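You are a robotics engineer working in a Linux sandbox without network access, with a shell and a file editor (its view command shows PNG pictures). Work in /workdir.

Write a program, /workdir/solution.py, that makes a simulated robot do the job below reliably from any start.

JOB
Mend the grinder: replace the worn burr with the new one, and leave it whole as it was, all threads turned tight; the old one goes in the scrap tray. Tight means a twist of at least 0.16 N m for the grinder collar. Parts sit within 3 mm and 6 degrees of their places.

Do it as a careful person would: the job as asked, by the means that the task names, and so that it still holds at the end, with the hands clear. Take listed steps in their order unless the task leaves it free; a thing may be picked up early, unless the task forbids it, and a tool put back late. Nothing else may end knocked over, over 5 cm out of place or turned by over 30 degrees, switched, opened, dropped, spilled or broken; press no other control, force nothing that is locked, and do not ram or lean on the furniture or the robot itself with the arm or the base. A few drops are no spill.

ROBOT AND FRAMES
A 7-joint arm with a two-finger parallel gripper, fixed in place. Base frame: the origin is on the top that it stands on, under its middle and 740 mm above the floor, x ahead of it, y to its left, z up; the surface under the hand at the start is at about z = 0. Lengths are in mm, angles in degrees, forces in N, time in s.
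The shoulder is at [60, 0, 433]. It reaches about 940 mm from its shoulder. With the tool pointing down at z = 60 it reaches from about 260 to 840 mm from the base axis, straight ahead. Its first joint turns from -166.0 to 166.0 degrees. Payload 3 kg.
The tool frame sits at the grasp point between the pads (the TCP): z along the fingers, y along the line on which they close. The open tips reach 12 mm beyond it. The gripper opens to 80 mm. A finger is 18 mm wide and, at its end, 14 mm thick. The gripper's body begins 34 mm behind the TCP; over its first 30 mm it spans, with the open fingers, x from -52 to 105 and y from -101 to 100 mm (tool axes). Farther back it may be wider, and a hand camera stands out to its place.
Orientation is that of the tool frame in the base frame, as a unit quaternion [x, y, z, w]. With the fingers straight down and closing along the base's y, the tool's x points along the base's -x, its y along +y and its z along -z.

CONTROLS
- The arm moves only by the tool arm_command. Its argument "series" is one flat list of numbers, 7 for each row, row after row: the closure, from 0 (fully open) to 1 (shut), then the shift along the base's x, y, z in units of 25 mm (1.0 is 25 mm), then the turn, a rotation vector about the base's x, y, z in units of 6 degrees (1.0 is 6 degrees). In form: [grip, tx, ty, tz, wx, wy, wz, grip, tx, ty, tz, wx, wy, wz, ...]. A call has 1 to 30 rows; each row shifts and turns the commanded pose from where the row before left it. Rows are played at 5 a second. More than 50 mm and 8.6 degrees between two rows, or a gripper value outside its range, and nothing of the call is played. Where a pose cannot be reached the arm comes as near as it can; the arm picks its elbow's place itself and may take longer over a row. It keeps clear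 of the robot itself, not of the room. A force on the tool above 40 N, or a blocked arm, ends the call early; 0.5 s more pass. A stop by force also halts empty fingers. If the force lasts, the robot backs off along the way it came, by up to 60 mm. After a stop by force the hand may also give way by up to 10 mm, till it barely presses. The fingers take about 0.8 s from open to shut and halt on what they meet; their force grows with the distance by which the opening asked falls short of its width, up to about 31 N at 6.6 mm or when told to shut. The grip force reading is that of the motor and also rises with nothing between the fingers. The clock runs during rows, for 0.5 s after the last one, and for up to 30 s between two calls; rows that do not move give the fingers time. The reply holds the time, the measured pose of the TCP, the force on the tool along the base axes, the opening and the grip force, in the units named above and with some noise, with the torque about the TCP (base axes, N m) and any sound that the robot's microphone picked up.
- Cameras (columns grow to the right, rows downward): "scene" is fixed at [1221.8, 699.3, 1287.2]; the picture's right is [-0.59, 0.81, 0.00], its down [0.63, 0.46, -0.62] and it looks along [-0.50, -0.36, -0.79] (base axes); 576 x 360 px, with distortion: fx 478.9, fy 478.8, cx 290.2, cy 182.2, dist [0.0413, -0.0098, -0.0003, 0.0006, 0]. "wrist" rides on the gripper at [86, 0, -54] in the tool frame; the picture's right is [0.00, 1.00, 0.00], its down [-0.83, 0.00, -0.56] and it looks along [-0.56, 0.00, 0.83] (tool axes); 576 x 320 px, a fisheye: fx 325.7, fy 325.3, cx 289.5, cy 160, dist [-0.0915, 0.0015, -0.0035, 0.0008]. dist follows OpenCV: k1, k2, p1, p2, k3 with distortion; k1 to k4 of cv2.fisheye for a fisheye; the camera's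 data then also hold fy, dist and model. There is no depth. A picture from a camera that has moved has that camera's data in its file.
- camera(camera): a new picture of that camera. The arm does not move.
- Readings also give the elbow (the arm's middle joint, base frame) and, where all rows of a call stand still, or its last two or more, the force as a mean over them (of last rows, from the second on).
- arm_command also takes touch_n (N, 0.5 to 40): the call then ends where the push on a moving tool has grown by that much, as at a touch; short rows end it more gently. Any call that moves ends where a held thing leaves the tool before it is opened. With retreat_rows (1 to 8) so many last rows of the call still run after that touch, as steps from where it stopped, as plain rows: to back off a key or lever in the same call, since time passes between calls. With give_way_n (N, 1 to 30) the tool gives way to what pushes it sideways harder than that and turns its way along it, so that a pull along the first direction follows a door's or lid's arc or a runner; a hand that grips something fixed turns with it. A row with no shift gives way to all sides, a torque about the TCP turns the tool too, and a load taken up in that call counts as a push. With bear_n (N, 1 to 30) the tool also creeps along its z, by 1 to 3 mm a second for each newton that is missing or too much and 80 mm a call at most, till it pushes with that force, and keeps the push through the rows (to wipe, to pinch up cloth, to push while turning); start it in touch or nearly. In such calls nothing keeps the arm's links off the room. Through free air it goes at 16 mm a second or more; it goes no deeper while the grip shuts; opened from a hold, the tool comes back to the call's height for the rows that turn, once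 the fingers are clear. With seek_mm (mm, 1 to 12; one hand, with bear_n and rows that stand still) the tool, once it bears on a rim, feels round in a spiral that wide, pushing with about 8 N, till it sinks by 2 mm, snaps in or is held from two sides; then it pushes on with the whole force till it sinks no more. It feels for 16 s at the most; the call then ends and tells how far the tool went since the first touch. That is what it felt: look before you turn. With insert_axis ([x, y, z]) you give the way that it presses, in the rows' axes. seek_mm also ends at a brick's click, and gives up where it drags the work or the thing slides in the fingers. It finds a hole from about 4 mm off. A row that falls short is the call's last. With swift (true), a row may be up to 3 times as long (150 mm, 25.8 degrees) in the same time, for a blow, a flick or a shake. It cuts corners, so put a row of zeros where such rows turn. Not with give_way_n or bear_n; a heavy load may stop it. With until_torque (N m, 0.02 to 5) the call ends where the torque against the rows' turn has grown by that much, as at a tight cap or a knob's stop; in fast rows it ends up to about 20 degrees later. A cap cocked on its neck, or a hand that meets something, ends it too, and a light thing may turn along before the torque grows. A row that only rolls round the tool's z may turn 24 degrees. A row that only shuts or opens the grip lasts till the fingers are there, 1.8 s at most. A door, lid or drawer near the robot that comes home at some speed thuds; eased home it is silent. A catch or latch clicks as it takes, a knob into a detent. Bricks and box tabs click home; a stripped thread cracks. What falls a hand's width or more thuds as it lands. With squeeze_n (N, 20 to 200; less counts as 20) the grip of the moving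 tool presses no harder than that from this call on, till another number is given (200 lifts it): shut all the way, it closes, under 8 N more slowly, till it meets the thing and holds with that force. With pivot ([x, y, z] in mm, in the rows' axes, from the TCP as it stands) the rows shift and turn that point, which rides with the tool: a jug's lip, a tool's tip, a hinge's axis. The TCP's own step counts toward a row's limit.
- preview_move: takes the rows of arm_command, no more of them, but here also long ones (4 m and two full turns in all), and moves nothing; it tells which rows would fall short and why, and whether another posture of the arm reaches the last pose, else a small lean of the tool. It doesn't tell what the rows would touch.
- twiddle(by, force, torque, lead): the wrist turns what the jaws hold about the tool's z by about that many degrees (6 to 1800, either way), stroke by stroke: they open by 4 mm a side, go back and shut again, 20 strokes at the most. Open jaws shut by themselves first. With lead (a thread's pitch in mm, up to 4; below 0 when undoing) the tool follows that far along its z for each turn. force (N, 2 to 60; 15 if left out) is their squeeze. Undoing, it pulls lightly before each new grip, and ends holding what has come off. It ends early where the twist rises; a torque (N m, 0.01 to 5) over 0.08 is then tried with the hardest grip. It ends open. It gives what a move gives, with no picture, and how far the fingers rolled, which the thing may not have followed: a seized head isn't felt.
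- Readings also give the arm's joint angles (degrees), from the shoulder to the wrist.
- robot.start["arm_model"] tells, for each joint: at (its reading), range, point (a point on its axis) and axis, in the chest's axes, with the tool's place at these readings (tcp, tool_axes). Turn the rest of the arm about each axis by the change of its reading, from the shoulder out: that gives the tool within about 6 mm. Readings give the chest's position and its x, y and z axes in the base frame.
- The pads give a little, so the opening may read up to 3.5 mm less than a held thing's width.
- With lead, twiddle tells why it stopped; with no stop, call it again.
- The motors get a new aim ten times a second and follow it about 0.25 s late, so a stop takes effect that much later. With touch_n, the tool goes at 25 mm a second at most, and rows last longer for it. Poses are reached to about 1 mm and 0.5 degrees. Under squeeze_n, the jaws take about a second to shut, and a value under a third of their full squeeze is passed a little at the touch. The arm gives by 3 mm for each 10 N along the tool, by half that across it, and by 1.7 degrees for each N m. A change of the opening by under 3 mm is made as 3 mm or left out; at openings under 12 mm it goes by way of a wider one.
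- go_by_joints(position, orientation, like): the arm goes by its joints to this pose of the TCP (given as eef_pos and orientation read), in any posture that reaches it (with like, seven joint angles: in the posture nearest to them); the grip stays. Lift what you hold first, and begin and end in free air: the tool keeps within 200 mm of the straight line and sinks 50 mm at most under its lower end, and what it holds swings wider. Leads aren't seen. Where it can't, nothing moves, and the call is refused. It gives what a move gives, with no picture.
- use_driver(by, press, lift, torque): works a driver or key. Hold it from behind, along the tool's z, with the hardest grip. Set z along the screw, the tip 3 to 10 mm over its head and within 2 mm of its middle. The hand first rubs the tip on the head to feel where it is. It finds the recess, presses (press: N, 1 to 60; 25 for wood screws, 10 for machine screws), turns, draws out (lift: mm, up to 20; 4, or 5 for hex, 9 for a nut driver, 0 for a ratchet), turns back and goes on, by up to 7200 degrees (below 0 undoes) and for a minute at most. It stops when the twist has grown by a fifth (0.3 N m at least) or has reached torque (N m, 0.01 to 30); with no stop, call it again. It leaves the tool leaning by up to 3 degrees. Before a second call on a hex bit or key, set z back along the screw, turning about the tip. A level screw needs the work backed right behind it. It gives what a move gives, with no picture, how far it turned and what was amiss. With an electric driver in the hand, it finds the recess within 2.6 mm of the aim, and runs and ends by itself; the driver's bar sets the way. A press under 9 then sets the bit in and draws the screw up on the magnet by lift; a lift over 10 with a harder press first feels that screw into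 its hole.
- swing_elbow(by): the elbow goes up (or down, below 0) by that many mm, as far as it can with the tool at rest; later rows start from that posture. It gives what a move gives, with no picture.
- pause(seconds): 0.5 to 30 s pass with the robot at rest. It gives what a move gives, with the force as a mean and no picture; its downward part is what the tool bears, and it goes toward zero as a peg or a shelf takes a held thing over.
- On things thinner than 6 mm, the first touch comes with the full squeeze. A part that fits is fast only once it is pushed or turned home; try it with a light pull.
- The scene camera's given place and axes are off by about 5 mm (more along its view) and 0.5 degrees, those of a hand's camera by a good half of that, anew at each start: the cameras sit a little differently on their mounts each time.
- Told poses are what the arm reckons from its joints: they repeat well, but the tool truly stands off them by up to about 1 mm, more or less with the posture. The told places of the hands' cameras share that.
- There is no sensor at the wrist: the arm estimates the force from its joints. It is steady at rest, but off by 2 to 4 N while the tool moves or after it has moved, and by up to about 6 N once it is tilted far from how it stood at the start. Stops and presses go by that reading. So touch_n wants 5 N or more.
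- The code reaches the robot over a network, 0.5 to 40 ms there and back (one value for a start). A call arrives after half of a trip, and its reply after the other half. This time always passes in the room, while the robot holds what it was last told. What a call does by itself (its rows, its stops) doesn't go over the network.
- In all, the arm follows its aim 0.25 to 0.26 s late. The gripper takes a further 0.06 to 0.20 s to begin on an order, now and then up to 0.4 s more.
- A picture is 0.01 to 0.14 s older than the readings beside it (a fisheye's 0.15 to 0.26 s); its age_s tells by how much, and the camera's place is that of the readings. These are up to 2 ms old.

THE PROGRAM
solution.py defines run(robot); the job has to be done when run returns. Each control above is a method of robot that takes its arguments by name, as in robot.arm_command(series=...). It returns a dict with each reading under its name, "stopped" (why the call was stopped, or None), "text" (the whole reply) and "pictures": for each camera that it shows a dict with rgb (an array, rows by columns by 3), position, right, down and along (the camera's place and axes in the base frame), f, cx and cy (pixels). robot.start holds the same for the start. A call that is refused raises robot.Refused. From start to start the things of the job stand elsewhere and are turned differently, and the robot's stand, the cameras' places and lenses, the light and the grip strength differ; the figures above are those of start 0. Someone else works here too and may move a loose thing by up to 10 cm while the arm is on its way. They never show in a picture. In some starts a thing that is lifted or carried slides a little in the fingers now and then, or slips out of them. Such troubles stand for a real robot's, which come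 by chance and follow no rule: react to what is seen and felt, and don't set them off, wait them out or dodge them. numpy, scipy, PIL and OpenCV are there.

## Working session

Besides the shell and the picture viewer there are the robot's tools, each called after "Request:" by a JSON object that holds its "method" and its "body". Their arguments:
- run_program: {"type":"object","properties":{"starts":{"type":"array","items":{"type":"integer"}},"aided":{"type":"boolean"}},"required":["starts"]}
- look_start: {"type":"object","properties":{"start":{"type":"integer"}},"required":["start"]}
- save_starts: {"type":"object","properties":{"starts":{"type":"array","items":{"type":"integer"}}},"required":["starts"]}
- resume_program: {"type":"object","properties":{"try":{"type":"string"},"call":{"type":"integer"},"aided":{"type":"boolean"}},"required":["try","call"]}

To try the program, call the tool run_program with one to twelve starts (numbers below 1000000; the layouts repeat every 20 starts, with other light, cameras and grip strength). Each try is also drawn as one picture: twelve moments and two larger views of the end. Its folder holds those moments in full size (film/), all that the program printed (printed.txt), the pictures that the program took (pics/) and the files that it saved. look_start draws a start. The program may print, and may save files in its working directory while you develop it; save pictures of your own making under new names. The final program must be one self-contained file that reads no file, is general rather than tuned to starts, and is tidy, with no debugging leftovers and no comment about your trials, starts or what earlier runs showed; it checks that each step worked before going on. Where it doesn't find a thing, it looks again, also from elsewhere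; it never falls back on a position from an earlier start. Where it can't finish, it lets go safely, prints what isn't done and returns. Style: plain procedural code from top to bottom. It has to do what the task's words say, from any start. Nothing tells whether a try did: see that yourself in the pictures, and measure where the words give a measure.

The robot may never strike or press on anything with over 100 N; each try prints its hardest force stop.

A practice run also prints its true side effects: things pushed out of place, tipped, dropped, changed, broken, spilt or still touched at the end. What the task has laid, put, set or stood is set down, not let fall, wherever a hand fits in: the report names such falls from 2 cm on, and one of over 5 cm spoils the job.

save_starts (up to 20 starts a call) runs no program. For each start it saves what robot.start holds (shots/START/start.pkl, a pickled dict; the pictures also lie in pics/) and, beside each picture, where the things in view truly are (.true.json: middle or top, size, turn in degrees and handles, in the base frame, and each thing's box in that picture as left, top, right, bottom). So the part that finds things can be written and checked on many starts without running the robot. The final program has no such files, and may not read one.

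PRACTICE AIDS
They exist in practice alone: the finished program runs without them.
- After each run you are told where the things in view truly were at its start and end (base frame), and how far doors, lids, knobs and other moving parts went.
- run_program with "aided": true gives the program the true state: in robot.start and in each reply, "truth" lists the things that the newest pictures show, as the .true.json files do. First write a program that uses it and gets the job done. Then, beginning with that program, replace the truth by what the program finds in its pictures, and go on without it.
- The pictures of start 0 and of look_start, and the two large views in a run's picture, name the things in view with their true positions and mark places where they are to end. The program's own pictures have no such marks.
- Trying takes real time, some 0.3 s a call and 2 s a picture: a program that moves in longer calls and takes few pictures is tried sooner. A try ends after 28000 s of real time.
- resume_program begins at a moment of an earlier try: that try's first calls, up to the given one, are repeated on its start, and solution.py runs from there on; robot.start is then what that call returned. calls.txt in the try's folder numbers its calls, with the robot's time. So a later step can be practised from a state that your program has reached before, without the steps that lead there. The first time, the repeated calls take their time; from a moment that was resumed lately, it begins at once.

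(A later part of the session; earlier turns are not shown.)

View /workdir/pics/m_scene0.png

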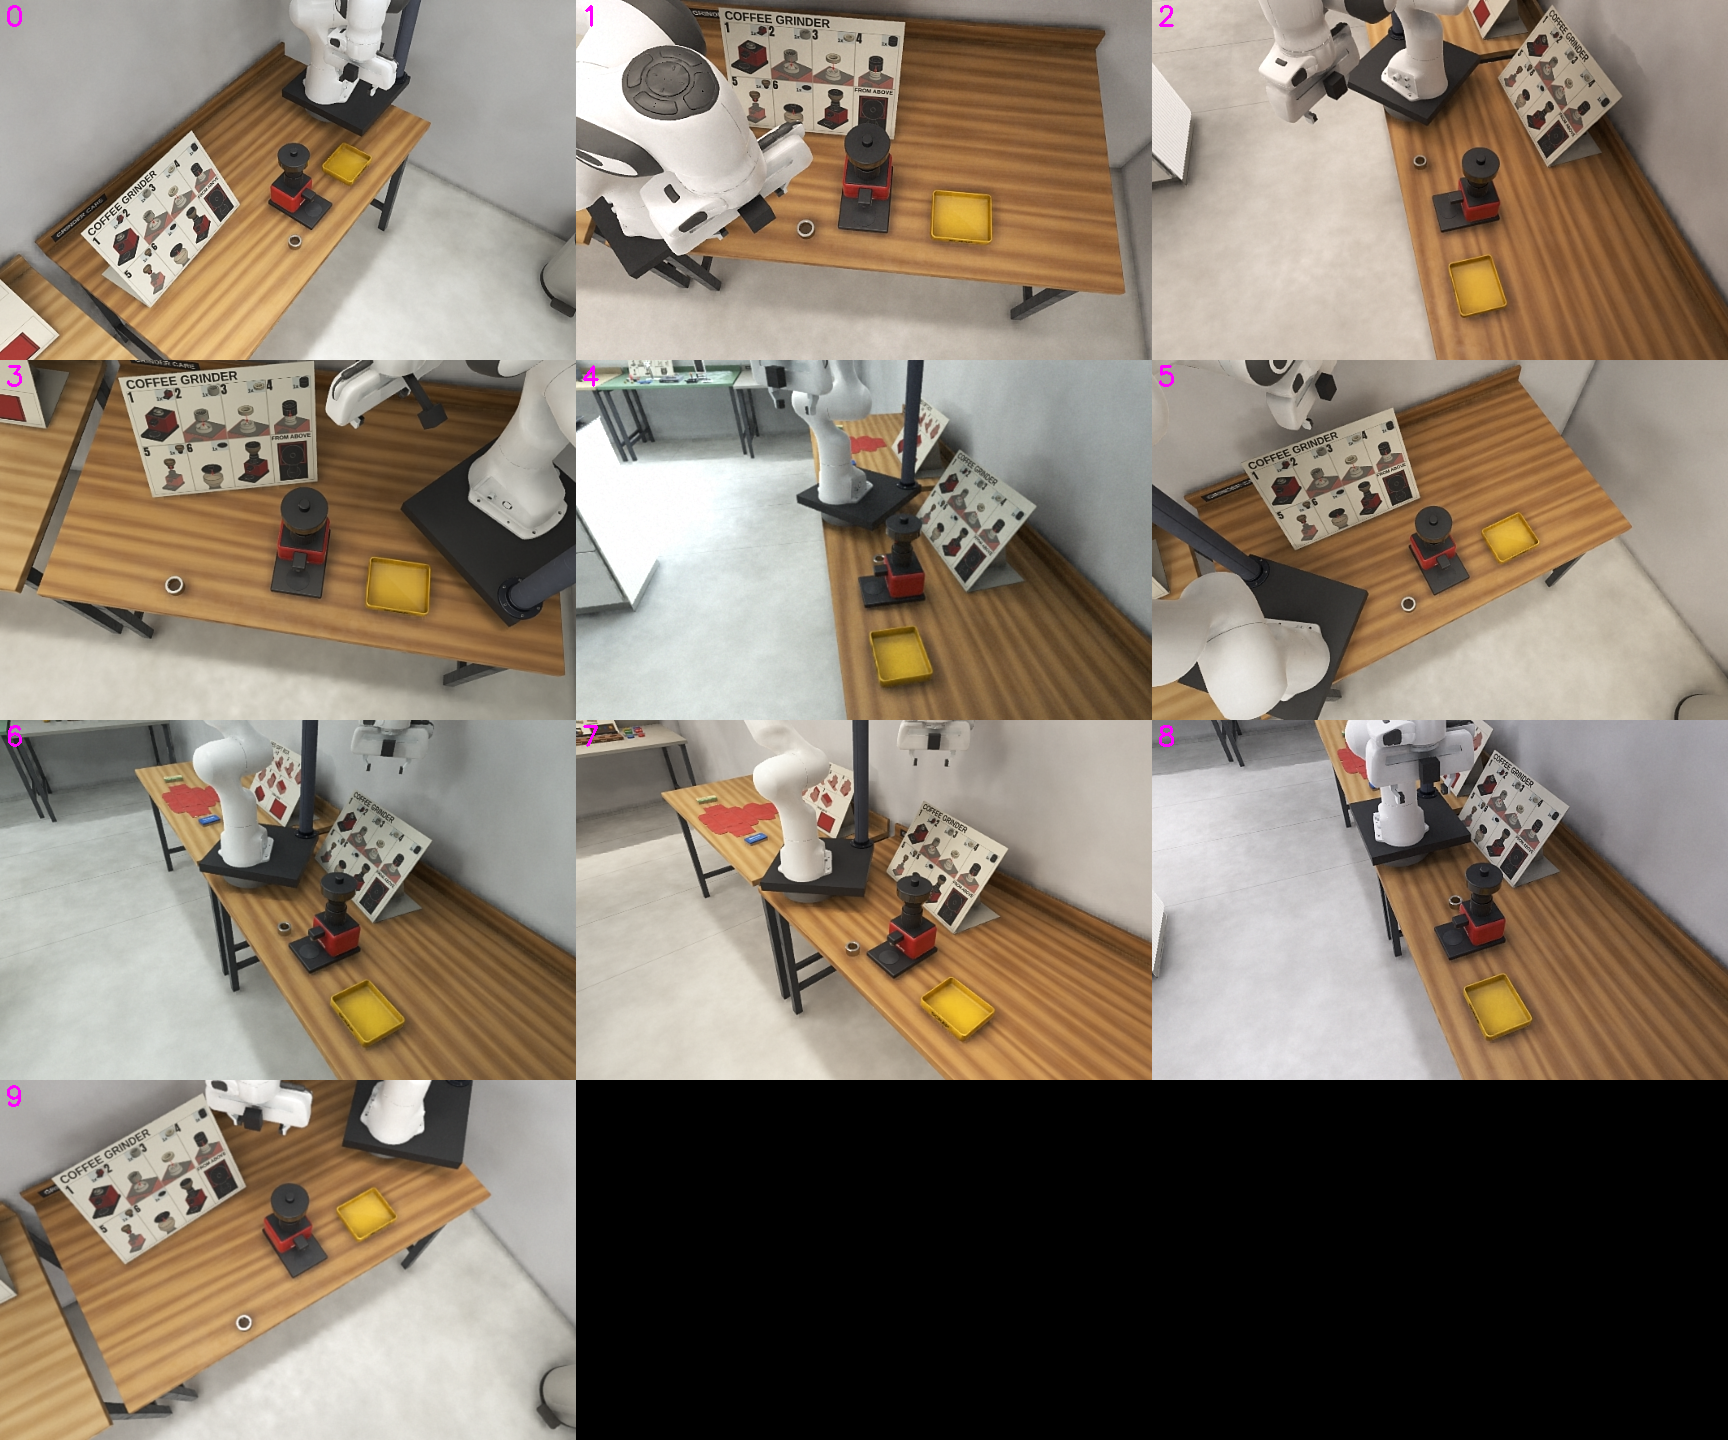

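View /workdir/pics/m_scene1.png

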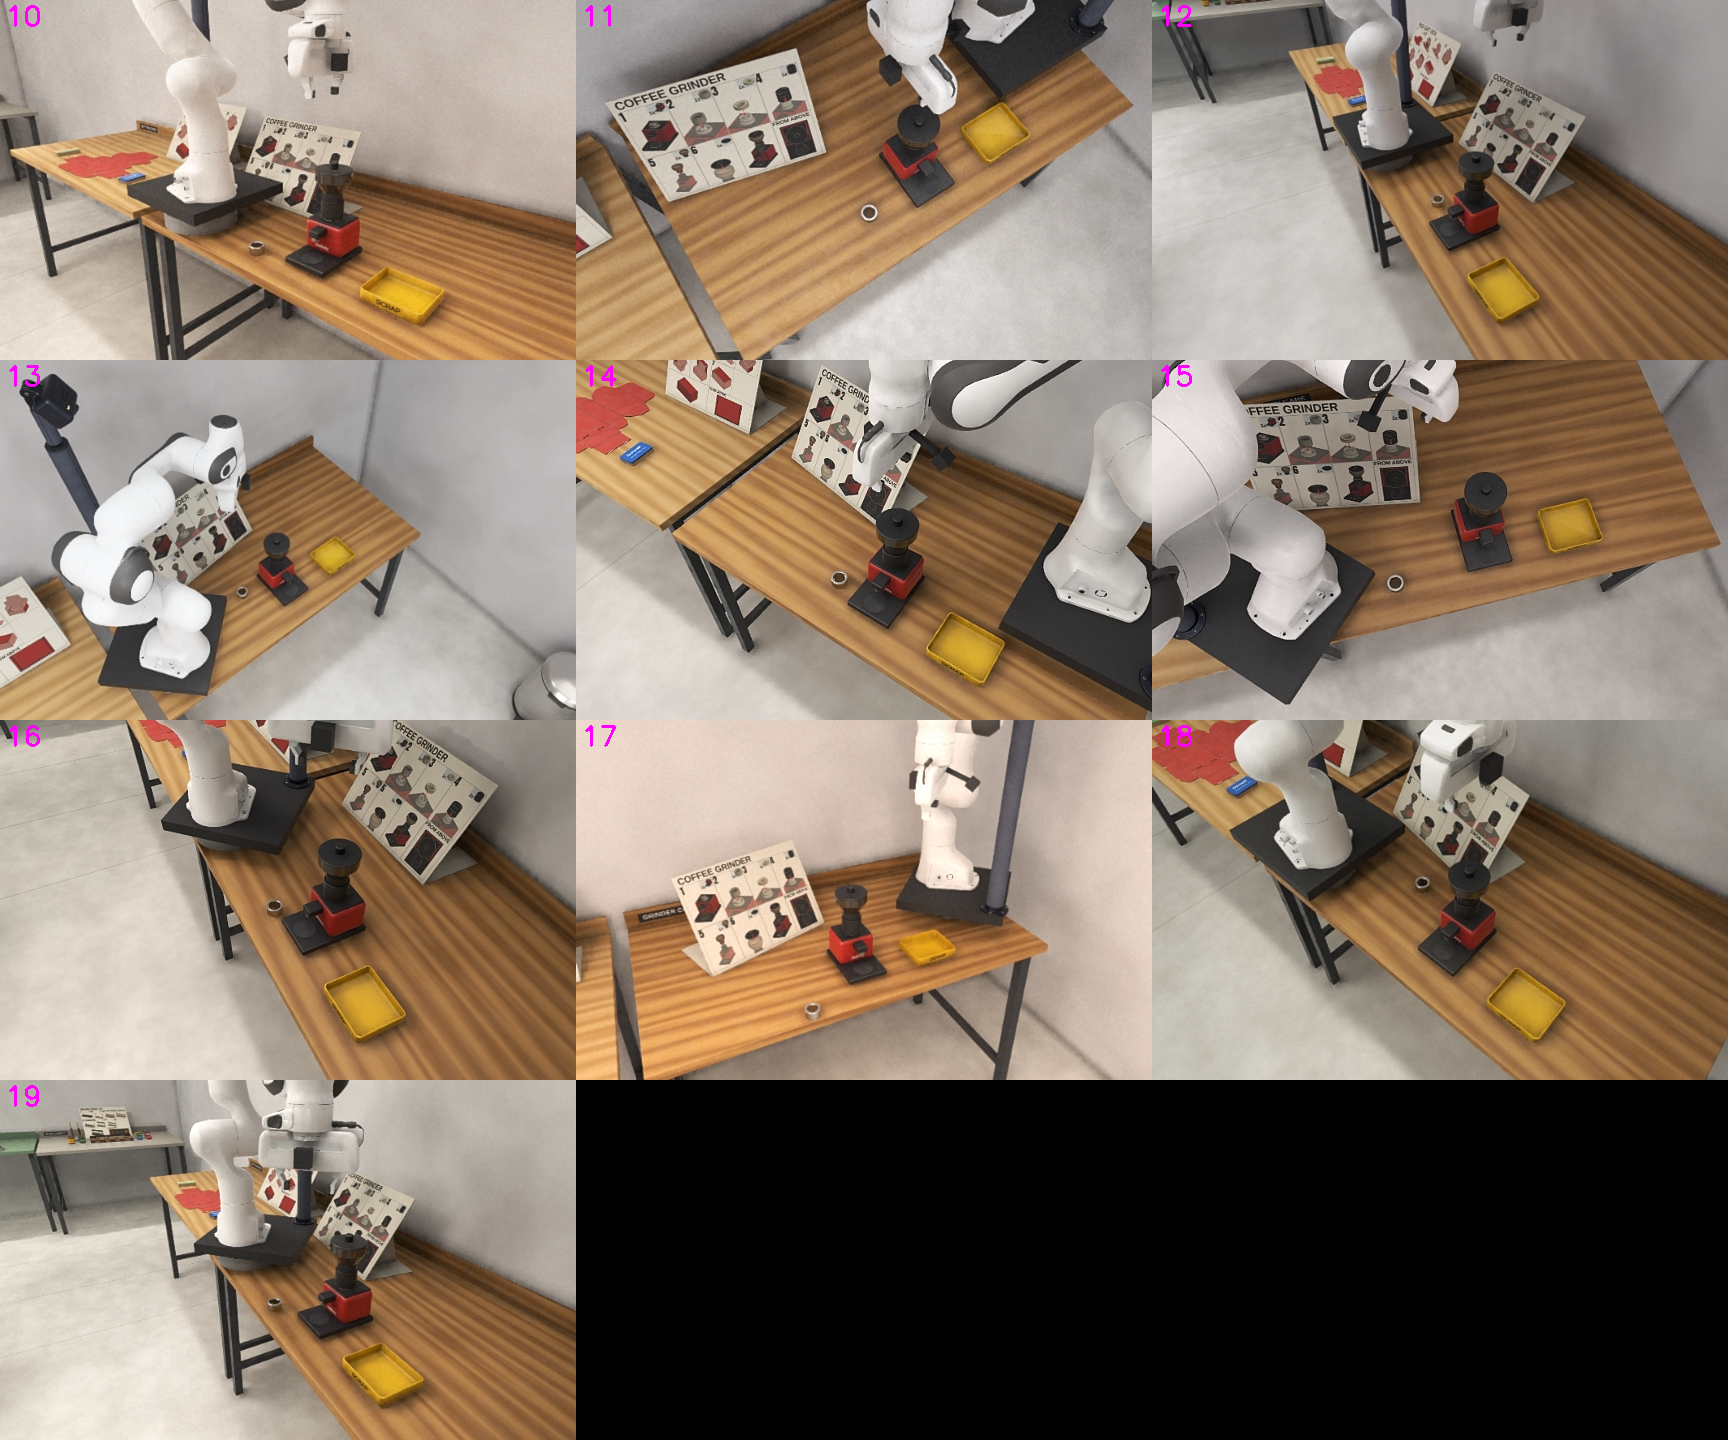

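View /workdir/pics/m_wrist0.png

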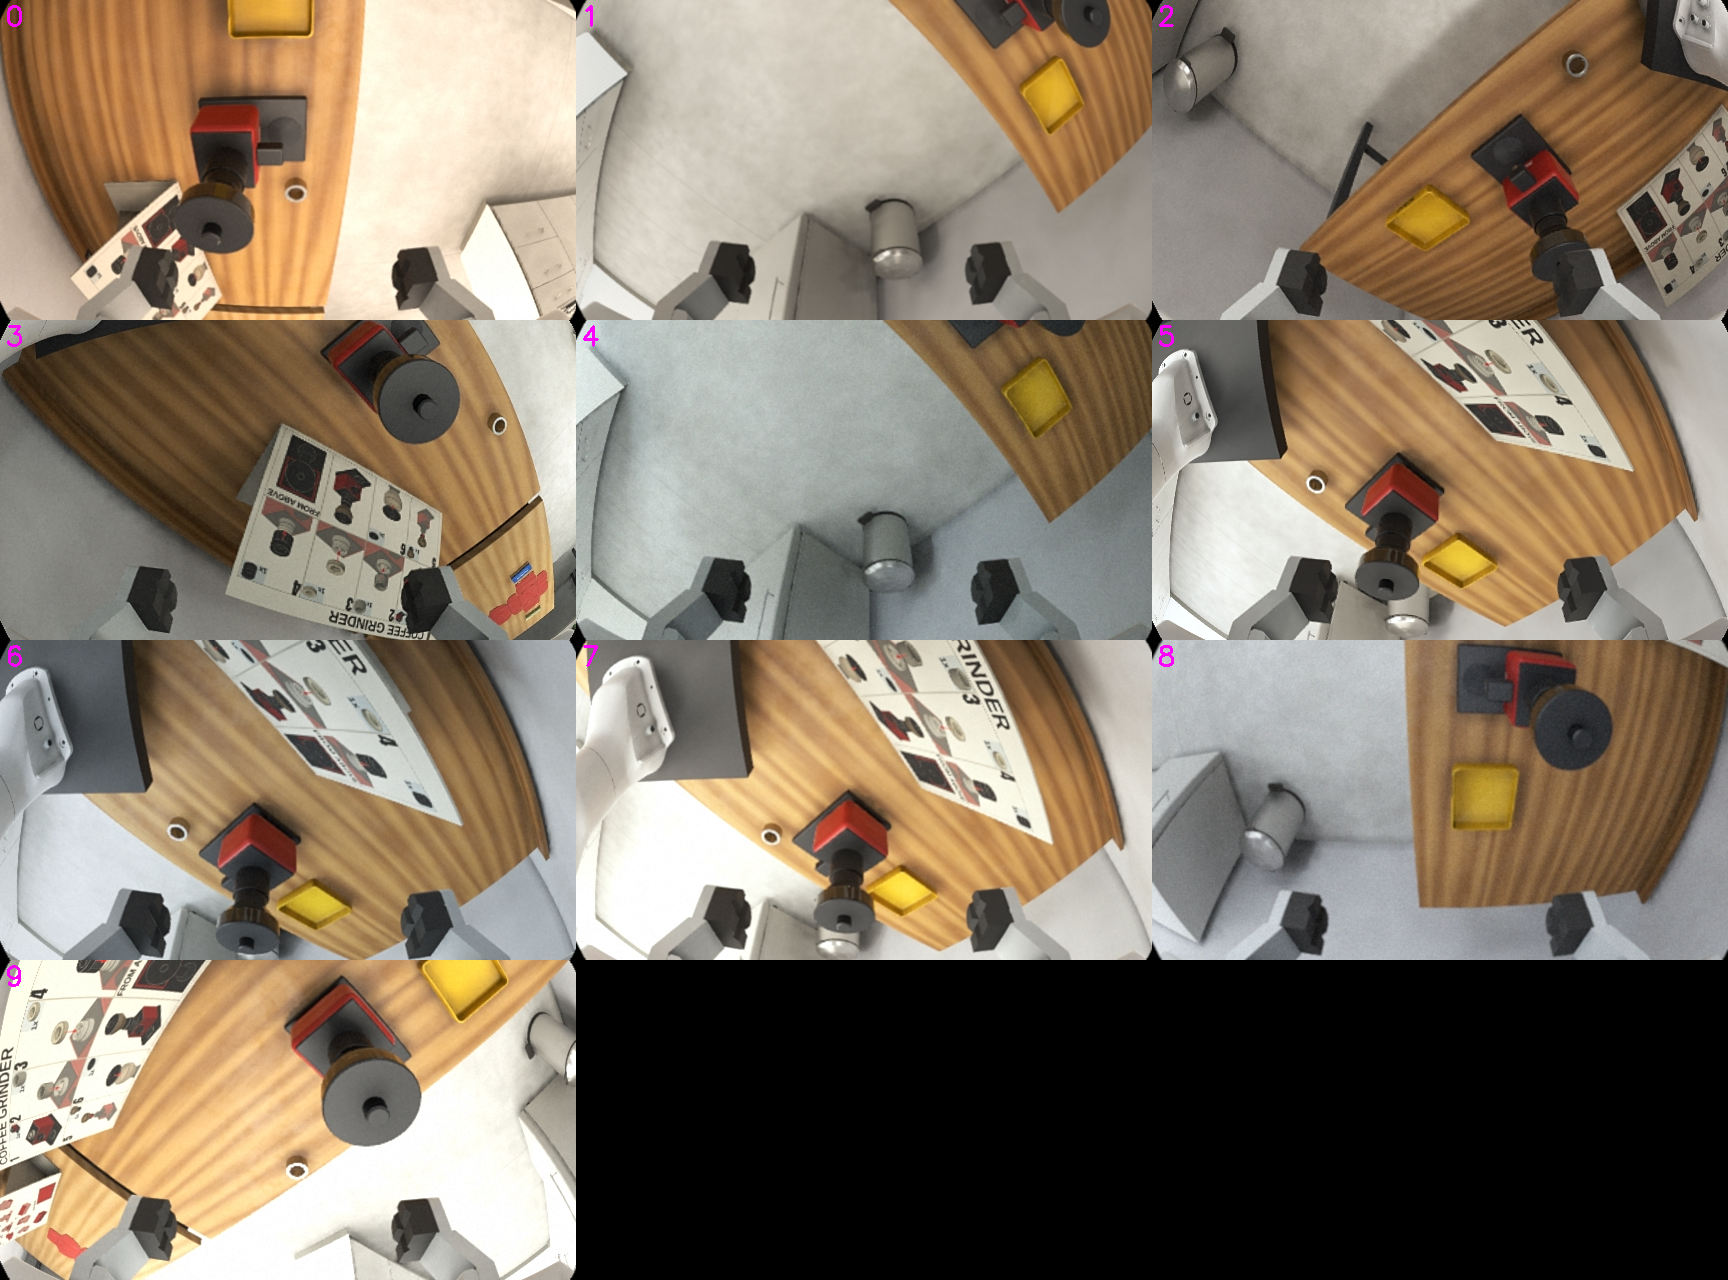

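```bash
cd /workdir && cat > dev/lib.py <<'E'
import numpy as np, cv2, pickle, time
from scipy.spatial.transform import Rotation as Rot

S = {}
def note(r):
    S['r'] = r
    return r
def pos(): return np.array(S['r']['eef_pos'], float)
def rot(): return Rot.from_quat(S['r']['orientation'])
def down(yaw, lean=0.0):
    return Rot.from_euler('z', yaw, degrees=True) * Rot.from_euler('y', -lean, degrees=True) * Rot.from_quat([0, 1, 0, 0])
def brief(tag=''):
    r = S['r']
    R = rot().as_matrix()
    print(tag, 't', r['time'], 'p', r['eef_pos'], 'yaw %.1f' % np.degrees(np.arctan2(-R[1,0], -R[0,0])), 'tilt %.2f' % np.degrees(np.arccos(min(1,-R[2,2]))), 'F', r['contact_force'], 'T', r['ft_torque'], 'op', r['opening'], 'ff', r['finger_force'], 'stop', r['stopped'], 'q', r['joint angles'])
    extra=[l for l in r['text'].split('\n') if l.split(':')[0] not in ('time','eef_pos','orientation','contact_force','ft_torque','opening','finger_force','joint angles','elbow','chest position','chest axes')]
    if extra: print('     ', extra)
def move(robot, p=None, R=None, grip=None, step=40, rstep=8, hold=0, **kw):
    if grip is not None: S['g'] = grip
    p = pos() if p is None else np.array(p, float)
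    R = rot() if R is None else R
    d = p - pos(); w = np.degrees((R * rot().inv()).as_rotvec())
    n = max(1, int(np.ceil(max(np.linalg.norm(d) / step, np.linalg.norm(w) / rstep))))
    rows = [[S['g'], *(d / n / 25), *(w / n / 6)]] * n + [[S['g'],0,0,0,0,0,0]]*hold
    for i in range(0, len(rows), 30):
        r = note(robot.arm_command(series=[float(x) for row in rows[i:i+30] for x in row], **kw))
        if r['stopped']: break
    return r
def grip(robot, opening, n=1, **kw):
    S['g'] = 1 - opening / 80
    return note(robot.arm_command(series=[S['g'],0,0,0,0,0,0]*n, **kw))
def snap(robot, name, cam='wrist'):
    r = robot.camera(camera=cam)
    pic = r['pictures'][cam]
    pickle.dump((pic, {k:v for k,v in r.items() if k!='pictures'}), open(name + '.pkl', 'wb'))
    cv2.imwrite(name + '.png', pic['rgb'][:, :, ::-1])
    return pic
def look_pose(target, dist, yaw, lean=0):
    R = down(yaw, lean)
    along = R.apply([-0.561, 0, 0.828])
    cam = np.array(target) - along * dist
    return cam - R.apply([86, 0, -54]), R
E
cat > dev/e1.py <<'E'
def run(robot):
    note(robot.start); S['g'] = 0
    print(robot.start.get('truth'))
    L = np.array([279., 392, 133]); a = np.radians(4)
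    ux = np.array([np.cos(a), np.sin(a), 0]); uy = np.array([-np.sin(a), np.cos(a), 0])
    up = uy * 0.5 + np.array([0, 0, 0.866])
    r = move(robot, [300, 200, 460], down(94, 10)); brief('a'); print(r.keys(), r['pictures'].keys(), r['text'])
    p, R = look_pose(L, 300, 94, 22)
    move(robot, p, R); brief('b'); snap(robot, 'all')
    for j, v in enumerate([55, -65]):
        for i, u in enumerate([-150, -50, 50, 150] if j == 0 else [50,-50,-150]):
            p, R = look_pose(L + ux * u + up * v - uy*15, 160, 94, 22)
            move(robot, p, R); brief('c'); snap(robot, f'l{j}{i}')
E
cat dev/lib.py dev/e1.py > solution.py
```

```text
(no output)
```

Request:
{"method": "run_program", "body": {"starts": [12], "aided": true}}

```text
start 12: the program ran to its end; ended at 13 s after 17 calls; force stops 0; side effects: none; picture: runs/003_start12/film.png
truly, at the start (base frame, mm): new burr middle [349.0, 44.0, 12.0], turned -84.0 degrees; bean hopper middle [480.0, 90.0, 187.0], turned 0.0 degrees; hopper lid middle [480.0, 90.0, 239.0], turned 0.0 degrees; grinder collar middle [480.0, 90.0, 133.0], turned 0.0 degrees; scrap tray top [710.0, 30.0, 4.0], turned 0.0 degrees; leaflet middle [279.0, 392.0, 133.0], turned 4.0 degrees
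truly, at the end (base frame, mm): new burr middle [349.0, 44.0, 12.0], turned -84.0 degrees; bean hopper middle [480.0, 90.0, 187.0], turned 0.0 degrees; hopper lid middle [480.0, 90.0, 239.0], turned 0.0 degrees; grinder collar middle [480.0, 90.0, 133.0], turned 0.0 degrees; scrap tray top [710.0, 30.0, 4.0], turned 0.0 degrees; leaflet middle [279.0, 392.0, 133.0], turned 4.0 degrees; grinder body middle [480.0, 62.0, 64.0], turned 0.0 degrees
ures']) dict_keys([]) time: 2.9
eef_pos: [299.0, 199.7, 459.6]
orientation: [0.729, -0.679, -0.062, -0.059]
contact_force: [-0.9, 0.6, -0.2]
ft_torque: [0.03, -0.05, -0.03]
opening: 80.0
finger_force: 0.0
joint angles: [64.2, -54.3, -24.8, 157.8, -14.1, 67.3, -41.5]
elbow: [-1.1, -207.0, 678.0]
joints allow a turn about the tool's z of: [200.0, -210.0]
chest position: [-0.0, 0.0, 433.0]
chest axes: [[1.0, 0.0, 0.0], [0.0, 1.0, 0.0], [0.0, 0.0, 1.0]]
b t 4.6 p [290.0, 243.3, 282.7] yaw 94.0 tilt 22.19 F [0.1, -0.4, -0.5] T [-0.02, 0.05, -0.13] op 80.0 ff 0.0 stop None q [85.3, -38.0, -62.8, 173.7, -38.0, 20.8, -33.1]
      ["joints allow a turn about the tool's z of: [150.0, -60.0]"]
c t 5.5 p [252.0, 271.9, 275.6] yaw 93.9 tilt 22.11 F [0.8, -0.3, 0.8] T [-0.06, 0.06, -0.04] op 80.0 ff 0.1 stop None q [95.8, -38.1, -68.5, 173.8, -53.7, 18.9, -14.0]
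      ["out of reach, approached as far as the arm can: row 2 (row 2: the arm would meet the robot's body; short by 18.0 mm and 0.0 degrees)", "joints allow a turn about the tool's z of: [130.0, 0.0]"]
c t 6.6 p [230.4, 369.0, 251.6] yaw 93.8 tilt 22.04 F [-0.2, -0.5, 0.0] T [0.11, -0.07, -0.07] op 80.0 ff 0.1 stop None q [134.9, -17.5, -85.1, 163.9, -37.5, 2.7, -9.0]
      ["joints allow a turn about the tool's z of: [190.0, -230.0]"]
c t 7.8 p [330.2, 374.4, 251.9] yaw 93.9 tilt 22.11 F [-0.2, -0.1, 0.1] T [0.17, 0.03, 0.09] op 80.0 ff 0.1 stop None q [143.3, -26.6, -102.7, 152.4, -39.2, 11.5, -19.8]
      ["joints allow a turn about the tool's z of: [200.0, -210.0]"]
c t 8.9 p [430.1, 382.3, 252.1] yaw 94.2 tilt 21.77 F [-0.8, 0.4, -0.2] T [-0.14, -0.08, -0.11] op 80.0 ff 0.1 stop None q [149.3, -35.5, -112.1, 137.9, -39.3, 20.9, -28.3]
      ["joints allow a turn about the tool's z of: [170.0, -200.0]"]
c t 10.4 p [334.3, 315.2, 148.3] yaw 94.1 tilt 22.19 F [0.7, -0.5, 0.1] T [0.11, 0.03, 0.07] op 80.0 ff 0.1 stop None q [164.0, -35.5, -139.2, 145.9, -91.2, 0.9, 15.1]
      ["joints allow a turn about the tool's z of: [100.0, -220.0]"]
c t 11.6 p [234.7, 308.5, 148.6] yaw 94.0 tilt 22.09 F [-0.1, 0.2, -0.5] T [0.04, -0.02, -0.02] op 80.0 ff 0.0 stop None q [147.8, -47.2, -120.8, 155.4, -117.6, 19.8, 39.2]
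      ["joints allow a turn about the tool's z of: [110.0, -270.0]"]
c t 12.7 p [134.7, 300.7, 147.1] yaw 94.0 tilt 22.28 F [0.2, -0.3, -0.1] T [0.0, 0.02, -0.07] op 80.0 ff 0.0 stop None q [149.7, -53.6, -116.0, 164.7, -129.3, 32.9, 56.6]
      ["joints allow a turn about the tool's z of: [50.0, -280.0]"]
```

```bash
cd /workdir && ls runs/003_start12 runs/003_start12/* | head -70; cat runs/003_start12/calls.txt | cut -c1-200 | head; head -c 1500 runs/003_start12/printed.txt
```

```text
runs/003_start12/all.pkl
runs/003_start12/all.png
runs/003_start12/calls.txt
runs/003_start12/film.png
runs/003_start12/l00.pkl
runs/003_start12/l00.png
runs/003_start12/l01.pkl
runs/003_start12/l01.png
runs/003_start12/l02.pkl
runs/003_start12/l02.png
runs/003_start12/l03.pkl
runs/003_start12/l03.png
runs/003_start12/l10.pkl
runs/003_start12/l10.png
runs/003_start12/l11.pkl
runs/003_start12/l11.png
runs/003_start12/l12.pkl
runs/003_start12/l12.png
runs/003_start12/printed.txt
runs/003_start12/solution.py

runs/003_start12:
all.pkl
all.png
calls.txt
film
film.png
l00.pkl
l00.png
l01.pkl
l01.png
l02.pkl
l02.png
l03.pkl
l03.png
l10.pkl
l10.png
l11.pkl
l11.png
l12.pkl
l12.png
pics
printed.txt
solution.py

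runs/003_start12/film:
00_0s.png
01_0s.png
02_6s.png
03_6s.png
04_6s.png
05_6s.png
06_12s.png
07_12s.png
08_12s.png
09_12s.png
10_13s.png
11_13s.png

runs/003_start12/pics:
000_scene.json
000_scene.png
000_wrist.json
000_wrist.png
003_wrist.json
003_wrist.png
006_wrist.json
006_wrist.png
008_wrist.json
008_wrist.png
1 2.9 s arm_command
2 4.6 s arm_command
3 4.6 s camera
4 5.5 s arm_command
5 5.5 s camera
6 6.6 s arm_command
7 6.6 s camera
8 7.8 s arm_command
9 7.8 s camera
10 8.9 s arm_command
[{'name': 'new burr', 'centre': [349.0, 44.0, 12.0], 'size': [42.0, 42.0, 24.0], 'yaw': -84.0, 'tilt': 0, 'foot_top_z': [0.0, 24.0]}, {'name': 'bean hopper', 'centre': [480.0, 90.0, 187.0], 'size': [92.0, 92.0, 88.0], 'yaw': 0.0, 'tilt': 0, 'foot_top_z': [143.0, 231.0]}, {'name': 'hopper lid', 'centre': [480.0, 90.0, 239.0], 'size': [94.0, 94.0, 29.0], 'yaw': 0.0, 'tilt': 0, 'foot_top_z': [224.0, 253.0]}, {'name': 'grinder collar', 'centre': [480.0, 90.0, 133.0], 'size': [58.0, 58.0, 47.0], 'yaw': 0.0, 'tilt': 0, 'foot_top_z': [109.0, 156.0]}, {'name': 'scrap tray', 'top': [710.0, 30.0, 4.0], 'size': [134.0, 114.0], 'yaw': 0.0}, {'name': 'leaflet', 'centre': [279.0, 392.0, 133.0], 'size': [420.0, 193.0, 265.0], 'yaw': 4.0, 'tilt': 0, 'foot_top_z': [0.0, 265.0]}]
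a t 2.9 p [299.0, 199.7, 459.6] yaw 94.1 tilt 9.82 F [-0.9, 0.6, -0.2] T [0.03, -0.05, -0.03] op 80.0 ff 0.0 stop None q [64.2, -54.3, -24.8, 157.8, -14.1, 67.3, -41.5]
      ["joints allow a turn about the tool's z of: [200.0, -210.0]"]
dict_keys(['stopped', 'text', 'time', 'eef_pos', 'orientation', 'contact_force', 'ft_torque', 'opening', 'finger_force', 'joint angles', 'elbow', "joints allow a turn about the tool's z of", 'chest position', 'chest axes', 'truth', 'pictures']) dict_keys([]) time: 2.9
eef_pos: [299.0, 199.7, 459.6]
orientation: [0.729, -0.679, -0.062, -0.059]
contact_force: [-0.9, 0.6, -0.2]
ft_torque: [0.03, -0.05, -0.03]
opening: 80.0
finger_force: 0.0
joint angles: [64.2, -54.3, -24.8, 157.8, -14.1
```

```bash
cd /workdir && cat > dev/tile.py <<'E'
import sys, cv2, numpy as np
# tile.py out cols scale [rot] files...
out, cols, scale, rot = sys.argv[1], int(sys.argv[2]), float(sys.argv[3]), int(sys.argv[4])
ims=[]
for f in sys.argv[5:]:
    im=cv2.imread(f)
    if rot: im=im[::-1,::-1]
    im=cv2.resize(im,None,fx=scale,fy=scale,interpolation=cv2.INTER_CUBIC)
    cv2.putText(im,f.split('/')[-1][:-4],(5,20),0,0.6,(255,0,255),2)
    ims.append(im)
h=max(i.shape[0] for i in ims); w=max(i.shape[1] for i in ims)
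ims=[np.pad(i,((0,h-i.shape[0]),(0,w-i.shape[1]),(0,0))) for i in ims]
while len(ims)%cols: ims.append(np.zeros_like(ims[0]))
cv2.imwrite(out,np.vstack([np.hstack(ims[i:i+cols]) for i in range(0,len(ims),cols)]))
E
d=runs/003_start12; python3 dev/tile.py pics/t.png 2 1.5 1 $d/all.png $d/l01.png $d/l02.png $d/l03.png $d/l12.png $d/l11.png
```

```text
(no output)
```

View /workdir/pics/t.png

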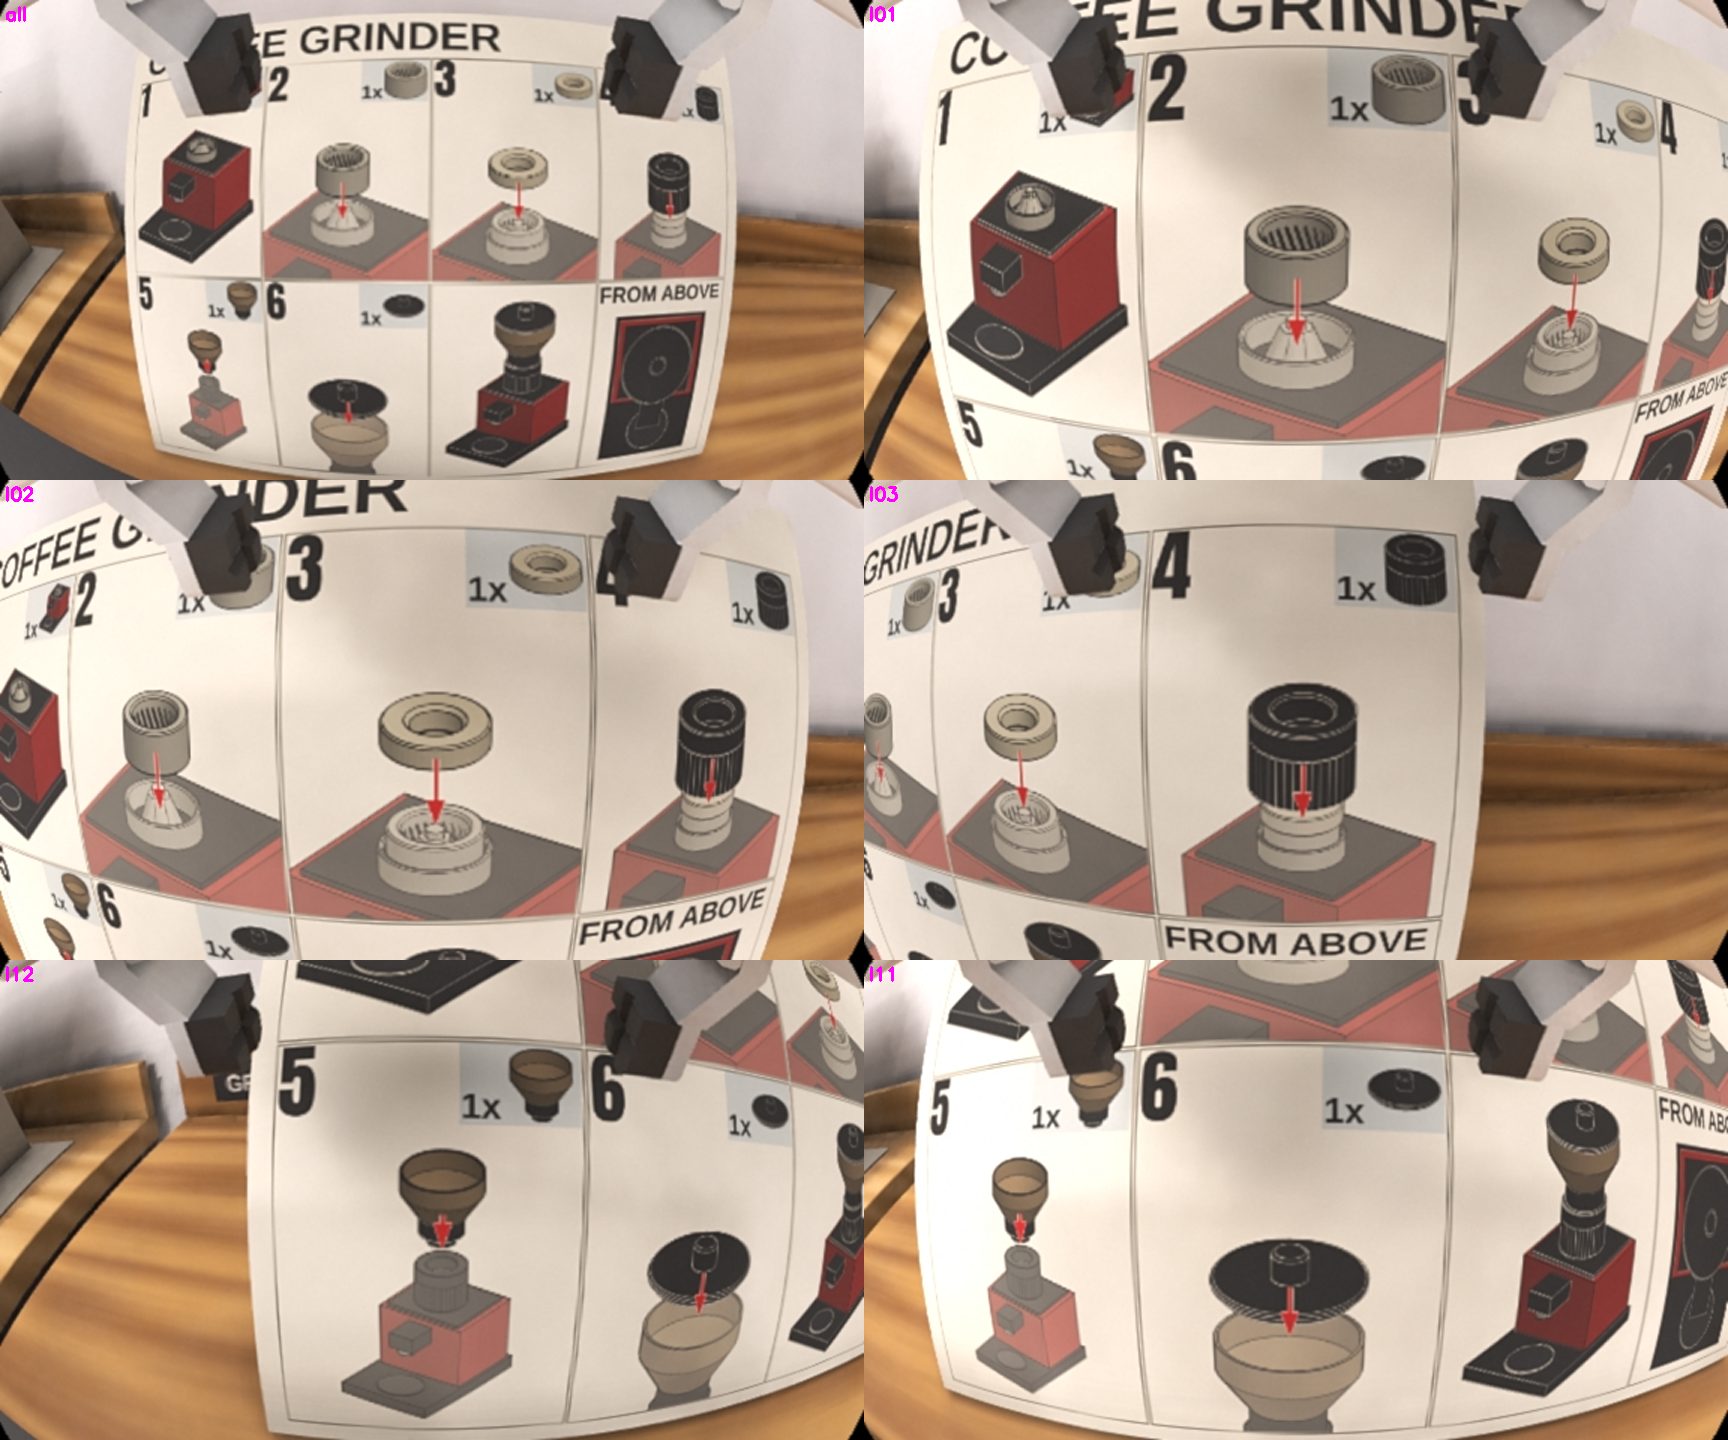

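```bash
cd /workdir && cat > dev/e2.py <<'E'
def run(robot):
    note(robot.start); S['g'] = 0
    G = np.array([480., 90, 0])
    p, R = look_pose(G + [0,0,245], 170, 0, 0)
    move(robot, p + [0,0,100], R); move(robot, p, R); brief('a'); snap(robot, 'a')
    p, R = look_pose(G + [0,0,253], 200, 0, -34)
    move(robot, p, R); brief('top'); snap(robot, 'top')
    p, R = look_pose(G + [0,0,200], 220, 90, 30)
    move(robot, p+[0,0,150], R);
    move(robot, p, R); brief('b'); snap(robot, 'b')
    p, R = look_pose(G + [0,0,190], 200, 90, 56)
    move(robot, p, R); brief('c'); snap(robot, 'c')
    p, R = look_pose(G + [0,0,150], 190, 90, 56)
    move(robot, p, R); brief('d'); snap(robot, 'd')
    p, R = look_pose(G + [0,0,225], 190, 90, 56)
    move(robot, p, R); brief('e'); snap(robot, 'e')
    move(robot, p+[0,-50,150], down(90));
    B = np.array([349., 44, 12])
    p, R = look_pose(B, 130, 90, 0)
    move(robot, [p[0],p[1],300], R)
    move(robot, p, R); brief('f'); snap(robot, 'f')
E
cat dev/lib.py dev/e2.py > solution.py
```

```text
(no output)
```

Request:
{"method": "run_program", "body": {"starts": [18], "aided": true}}

```text
start 18: the program ran to its end; ended at 17 s after 18 calls; force stops 1, the hardest at 88 N; side effects: mill lid is still touched; picture: runs/004_start18/film.png
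truly, at the start (base frame, mm): new burr middle [287.0, 137.0, 12.0], turned -27.0 degrees; bean hopper middle [480.0, 90.0, 187.0], turned 0.0 degrees; hopper lid middle [480.0, 90.0, 239.0], turned 0.0 degrees; grinder collar middle [480.0, 90.0, 133.0], turned 0.0 degrees; scrap tray top [710.0, 30.0, 4.0], turned 0.0 degrees; grinder body middle [480.0, 62.0, 64.0], turned 0.0 degrees
truly, at the end (base frame, mm): new burr middle [287.0, 137.0, 12.0], turned -27.0 degrees; bean hopper middle [480.0, 90.0, 187.0], turned 1.0 degrees; hopper lid middle [481.0, 90.0, 239.0], turned 1.0 degrees; grinder collar middle [480.0, 90.0, 133.0], turned 0.0 degrees; scrap tray top [710.0, 30.0, 4.0], turned 0.0 degrees; grinder body middle [480.0, 62.0, 64.0], turned 0.0 degrees; leaflet middle [224.0, 356.0, 133.0], turned -11.0 degrees; scrap tray middle [710.0, 30.0, 14.0], turned 0.0 degrees
a t 2.1 p [470.9, 90.2, 331.8] yaw -0.0 tilt 0.11 F [0.3, -0.4, 0.6] T [0.02, 0.19, 0.03] op 80.1 ff 0.0 stop None q [8.9, -13.3, 3.5, 149.5, 1.2, 43.8, 11.5]
      ["joints allow a turn about the tool's z of: [110.0, -230.0]"]
top t 3.6 p [521.1, 90.6, 361.4] yaw 0.1 tilt 33.97 F [-2.0, 0.2, 1.4] T [-0.13, -0.3, 0.14] op 80.1 ff 0.1 stop None q [7.6, 11.8, 1.5, 111.8, 4.6, 90.1, 7.6]
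      ["joints allow a turn about the tool's z of: [110.0, -220.0]"]
b t 8.3 p [479.3, -7.0, 291.7] yaw 90.0 tilt 30.16 F [-0.3, -0.2, -0.1] T [0.06, -0.14, 0.0] op 80.1 ff 0.1 stop None q [10.6, -4.6, -20.7, 147.1, 37.9, 49.7, -128.1]
      ["joints allow a turn about the tool's z of: [240.0, -80.0]"]
c t 9.7 p [480.7, -16.9, 230.4] yaw 90.4 tilt 55.63 F [-0.3, -2.4, -0.3] T [-0.05, -0.05, 0.05] op 80.1 ff 0.1 stop None q [2.9, 16.1, -23.8, 138.0, 60.9, 72.9, -155.9]
      ["joints allow a turn about the tool's z of: [280.0, -50.0]"]
d t 10.6 p [479.6, -6.9, 190.4] yaw 89.5 tilt 56.39 F [-0.1, -1.9, -0.1] T [-0.08, -0.11, 0.14] op 80.1 ff 0.0 stop None q [2.3, 22.7, -21.5, 136.6, 65.0, 72.2, -160.0]
      ["joints allow a turn about the tool's z of: [280.0, -50.0]"]
e t 11.6 p [479.5, -7.6, 266.4] yaw 89.8 tilt 55.92 F [-1.5, -2.4, 0.2] T [-0.03, -0.23, -0.04] op 80.1 ff 0.0 stop None q [3.0, 9.8, -23.3, 139.8, 58.2, 73.2, -150.8]
      ["joints allow a turn about the tool's z of: [270.0, -50.0]"]
f t 17.2 p [349.2, 55.2, 199.7] yaw 90.3 tilt 0.11 F [-1.6, -2.0, 0.7] T [0.07, -0.1, -0.02] op 80.1 ff 0.0 stop stopped in row 4: the force on the tool passed its limit at 88 N (the readings are from after the stop); the commanded pose is now the measured one q [-21.4, -10.9, 40.8, 173.8, 26.9, 16.2, -97.3]
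      ["joints allow a turn about the tool's z of: [240.0, -110.0]", 'stops so far: 1, the hardest at 88 N', 'stopped in row 4: the force on the tool passed its limit at 88 N (the readings are from after the stop); the commanded pose is now the measured one']
```

```bash
cd /workdir && d=runs/004_start18; python3 dev/tile.py pics/t.png 2 1.5 1 $d/a.png $d/top.png $d/b.png $d/c.png $d/d.png $d/e.png
```

```text
(no output)
```

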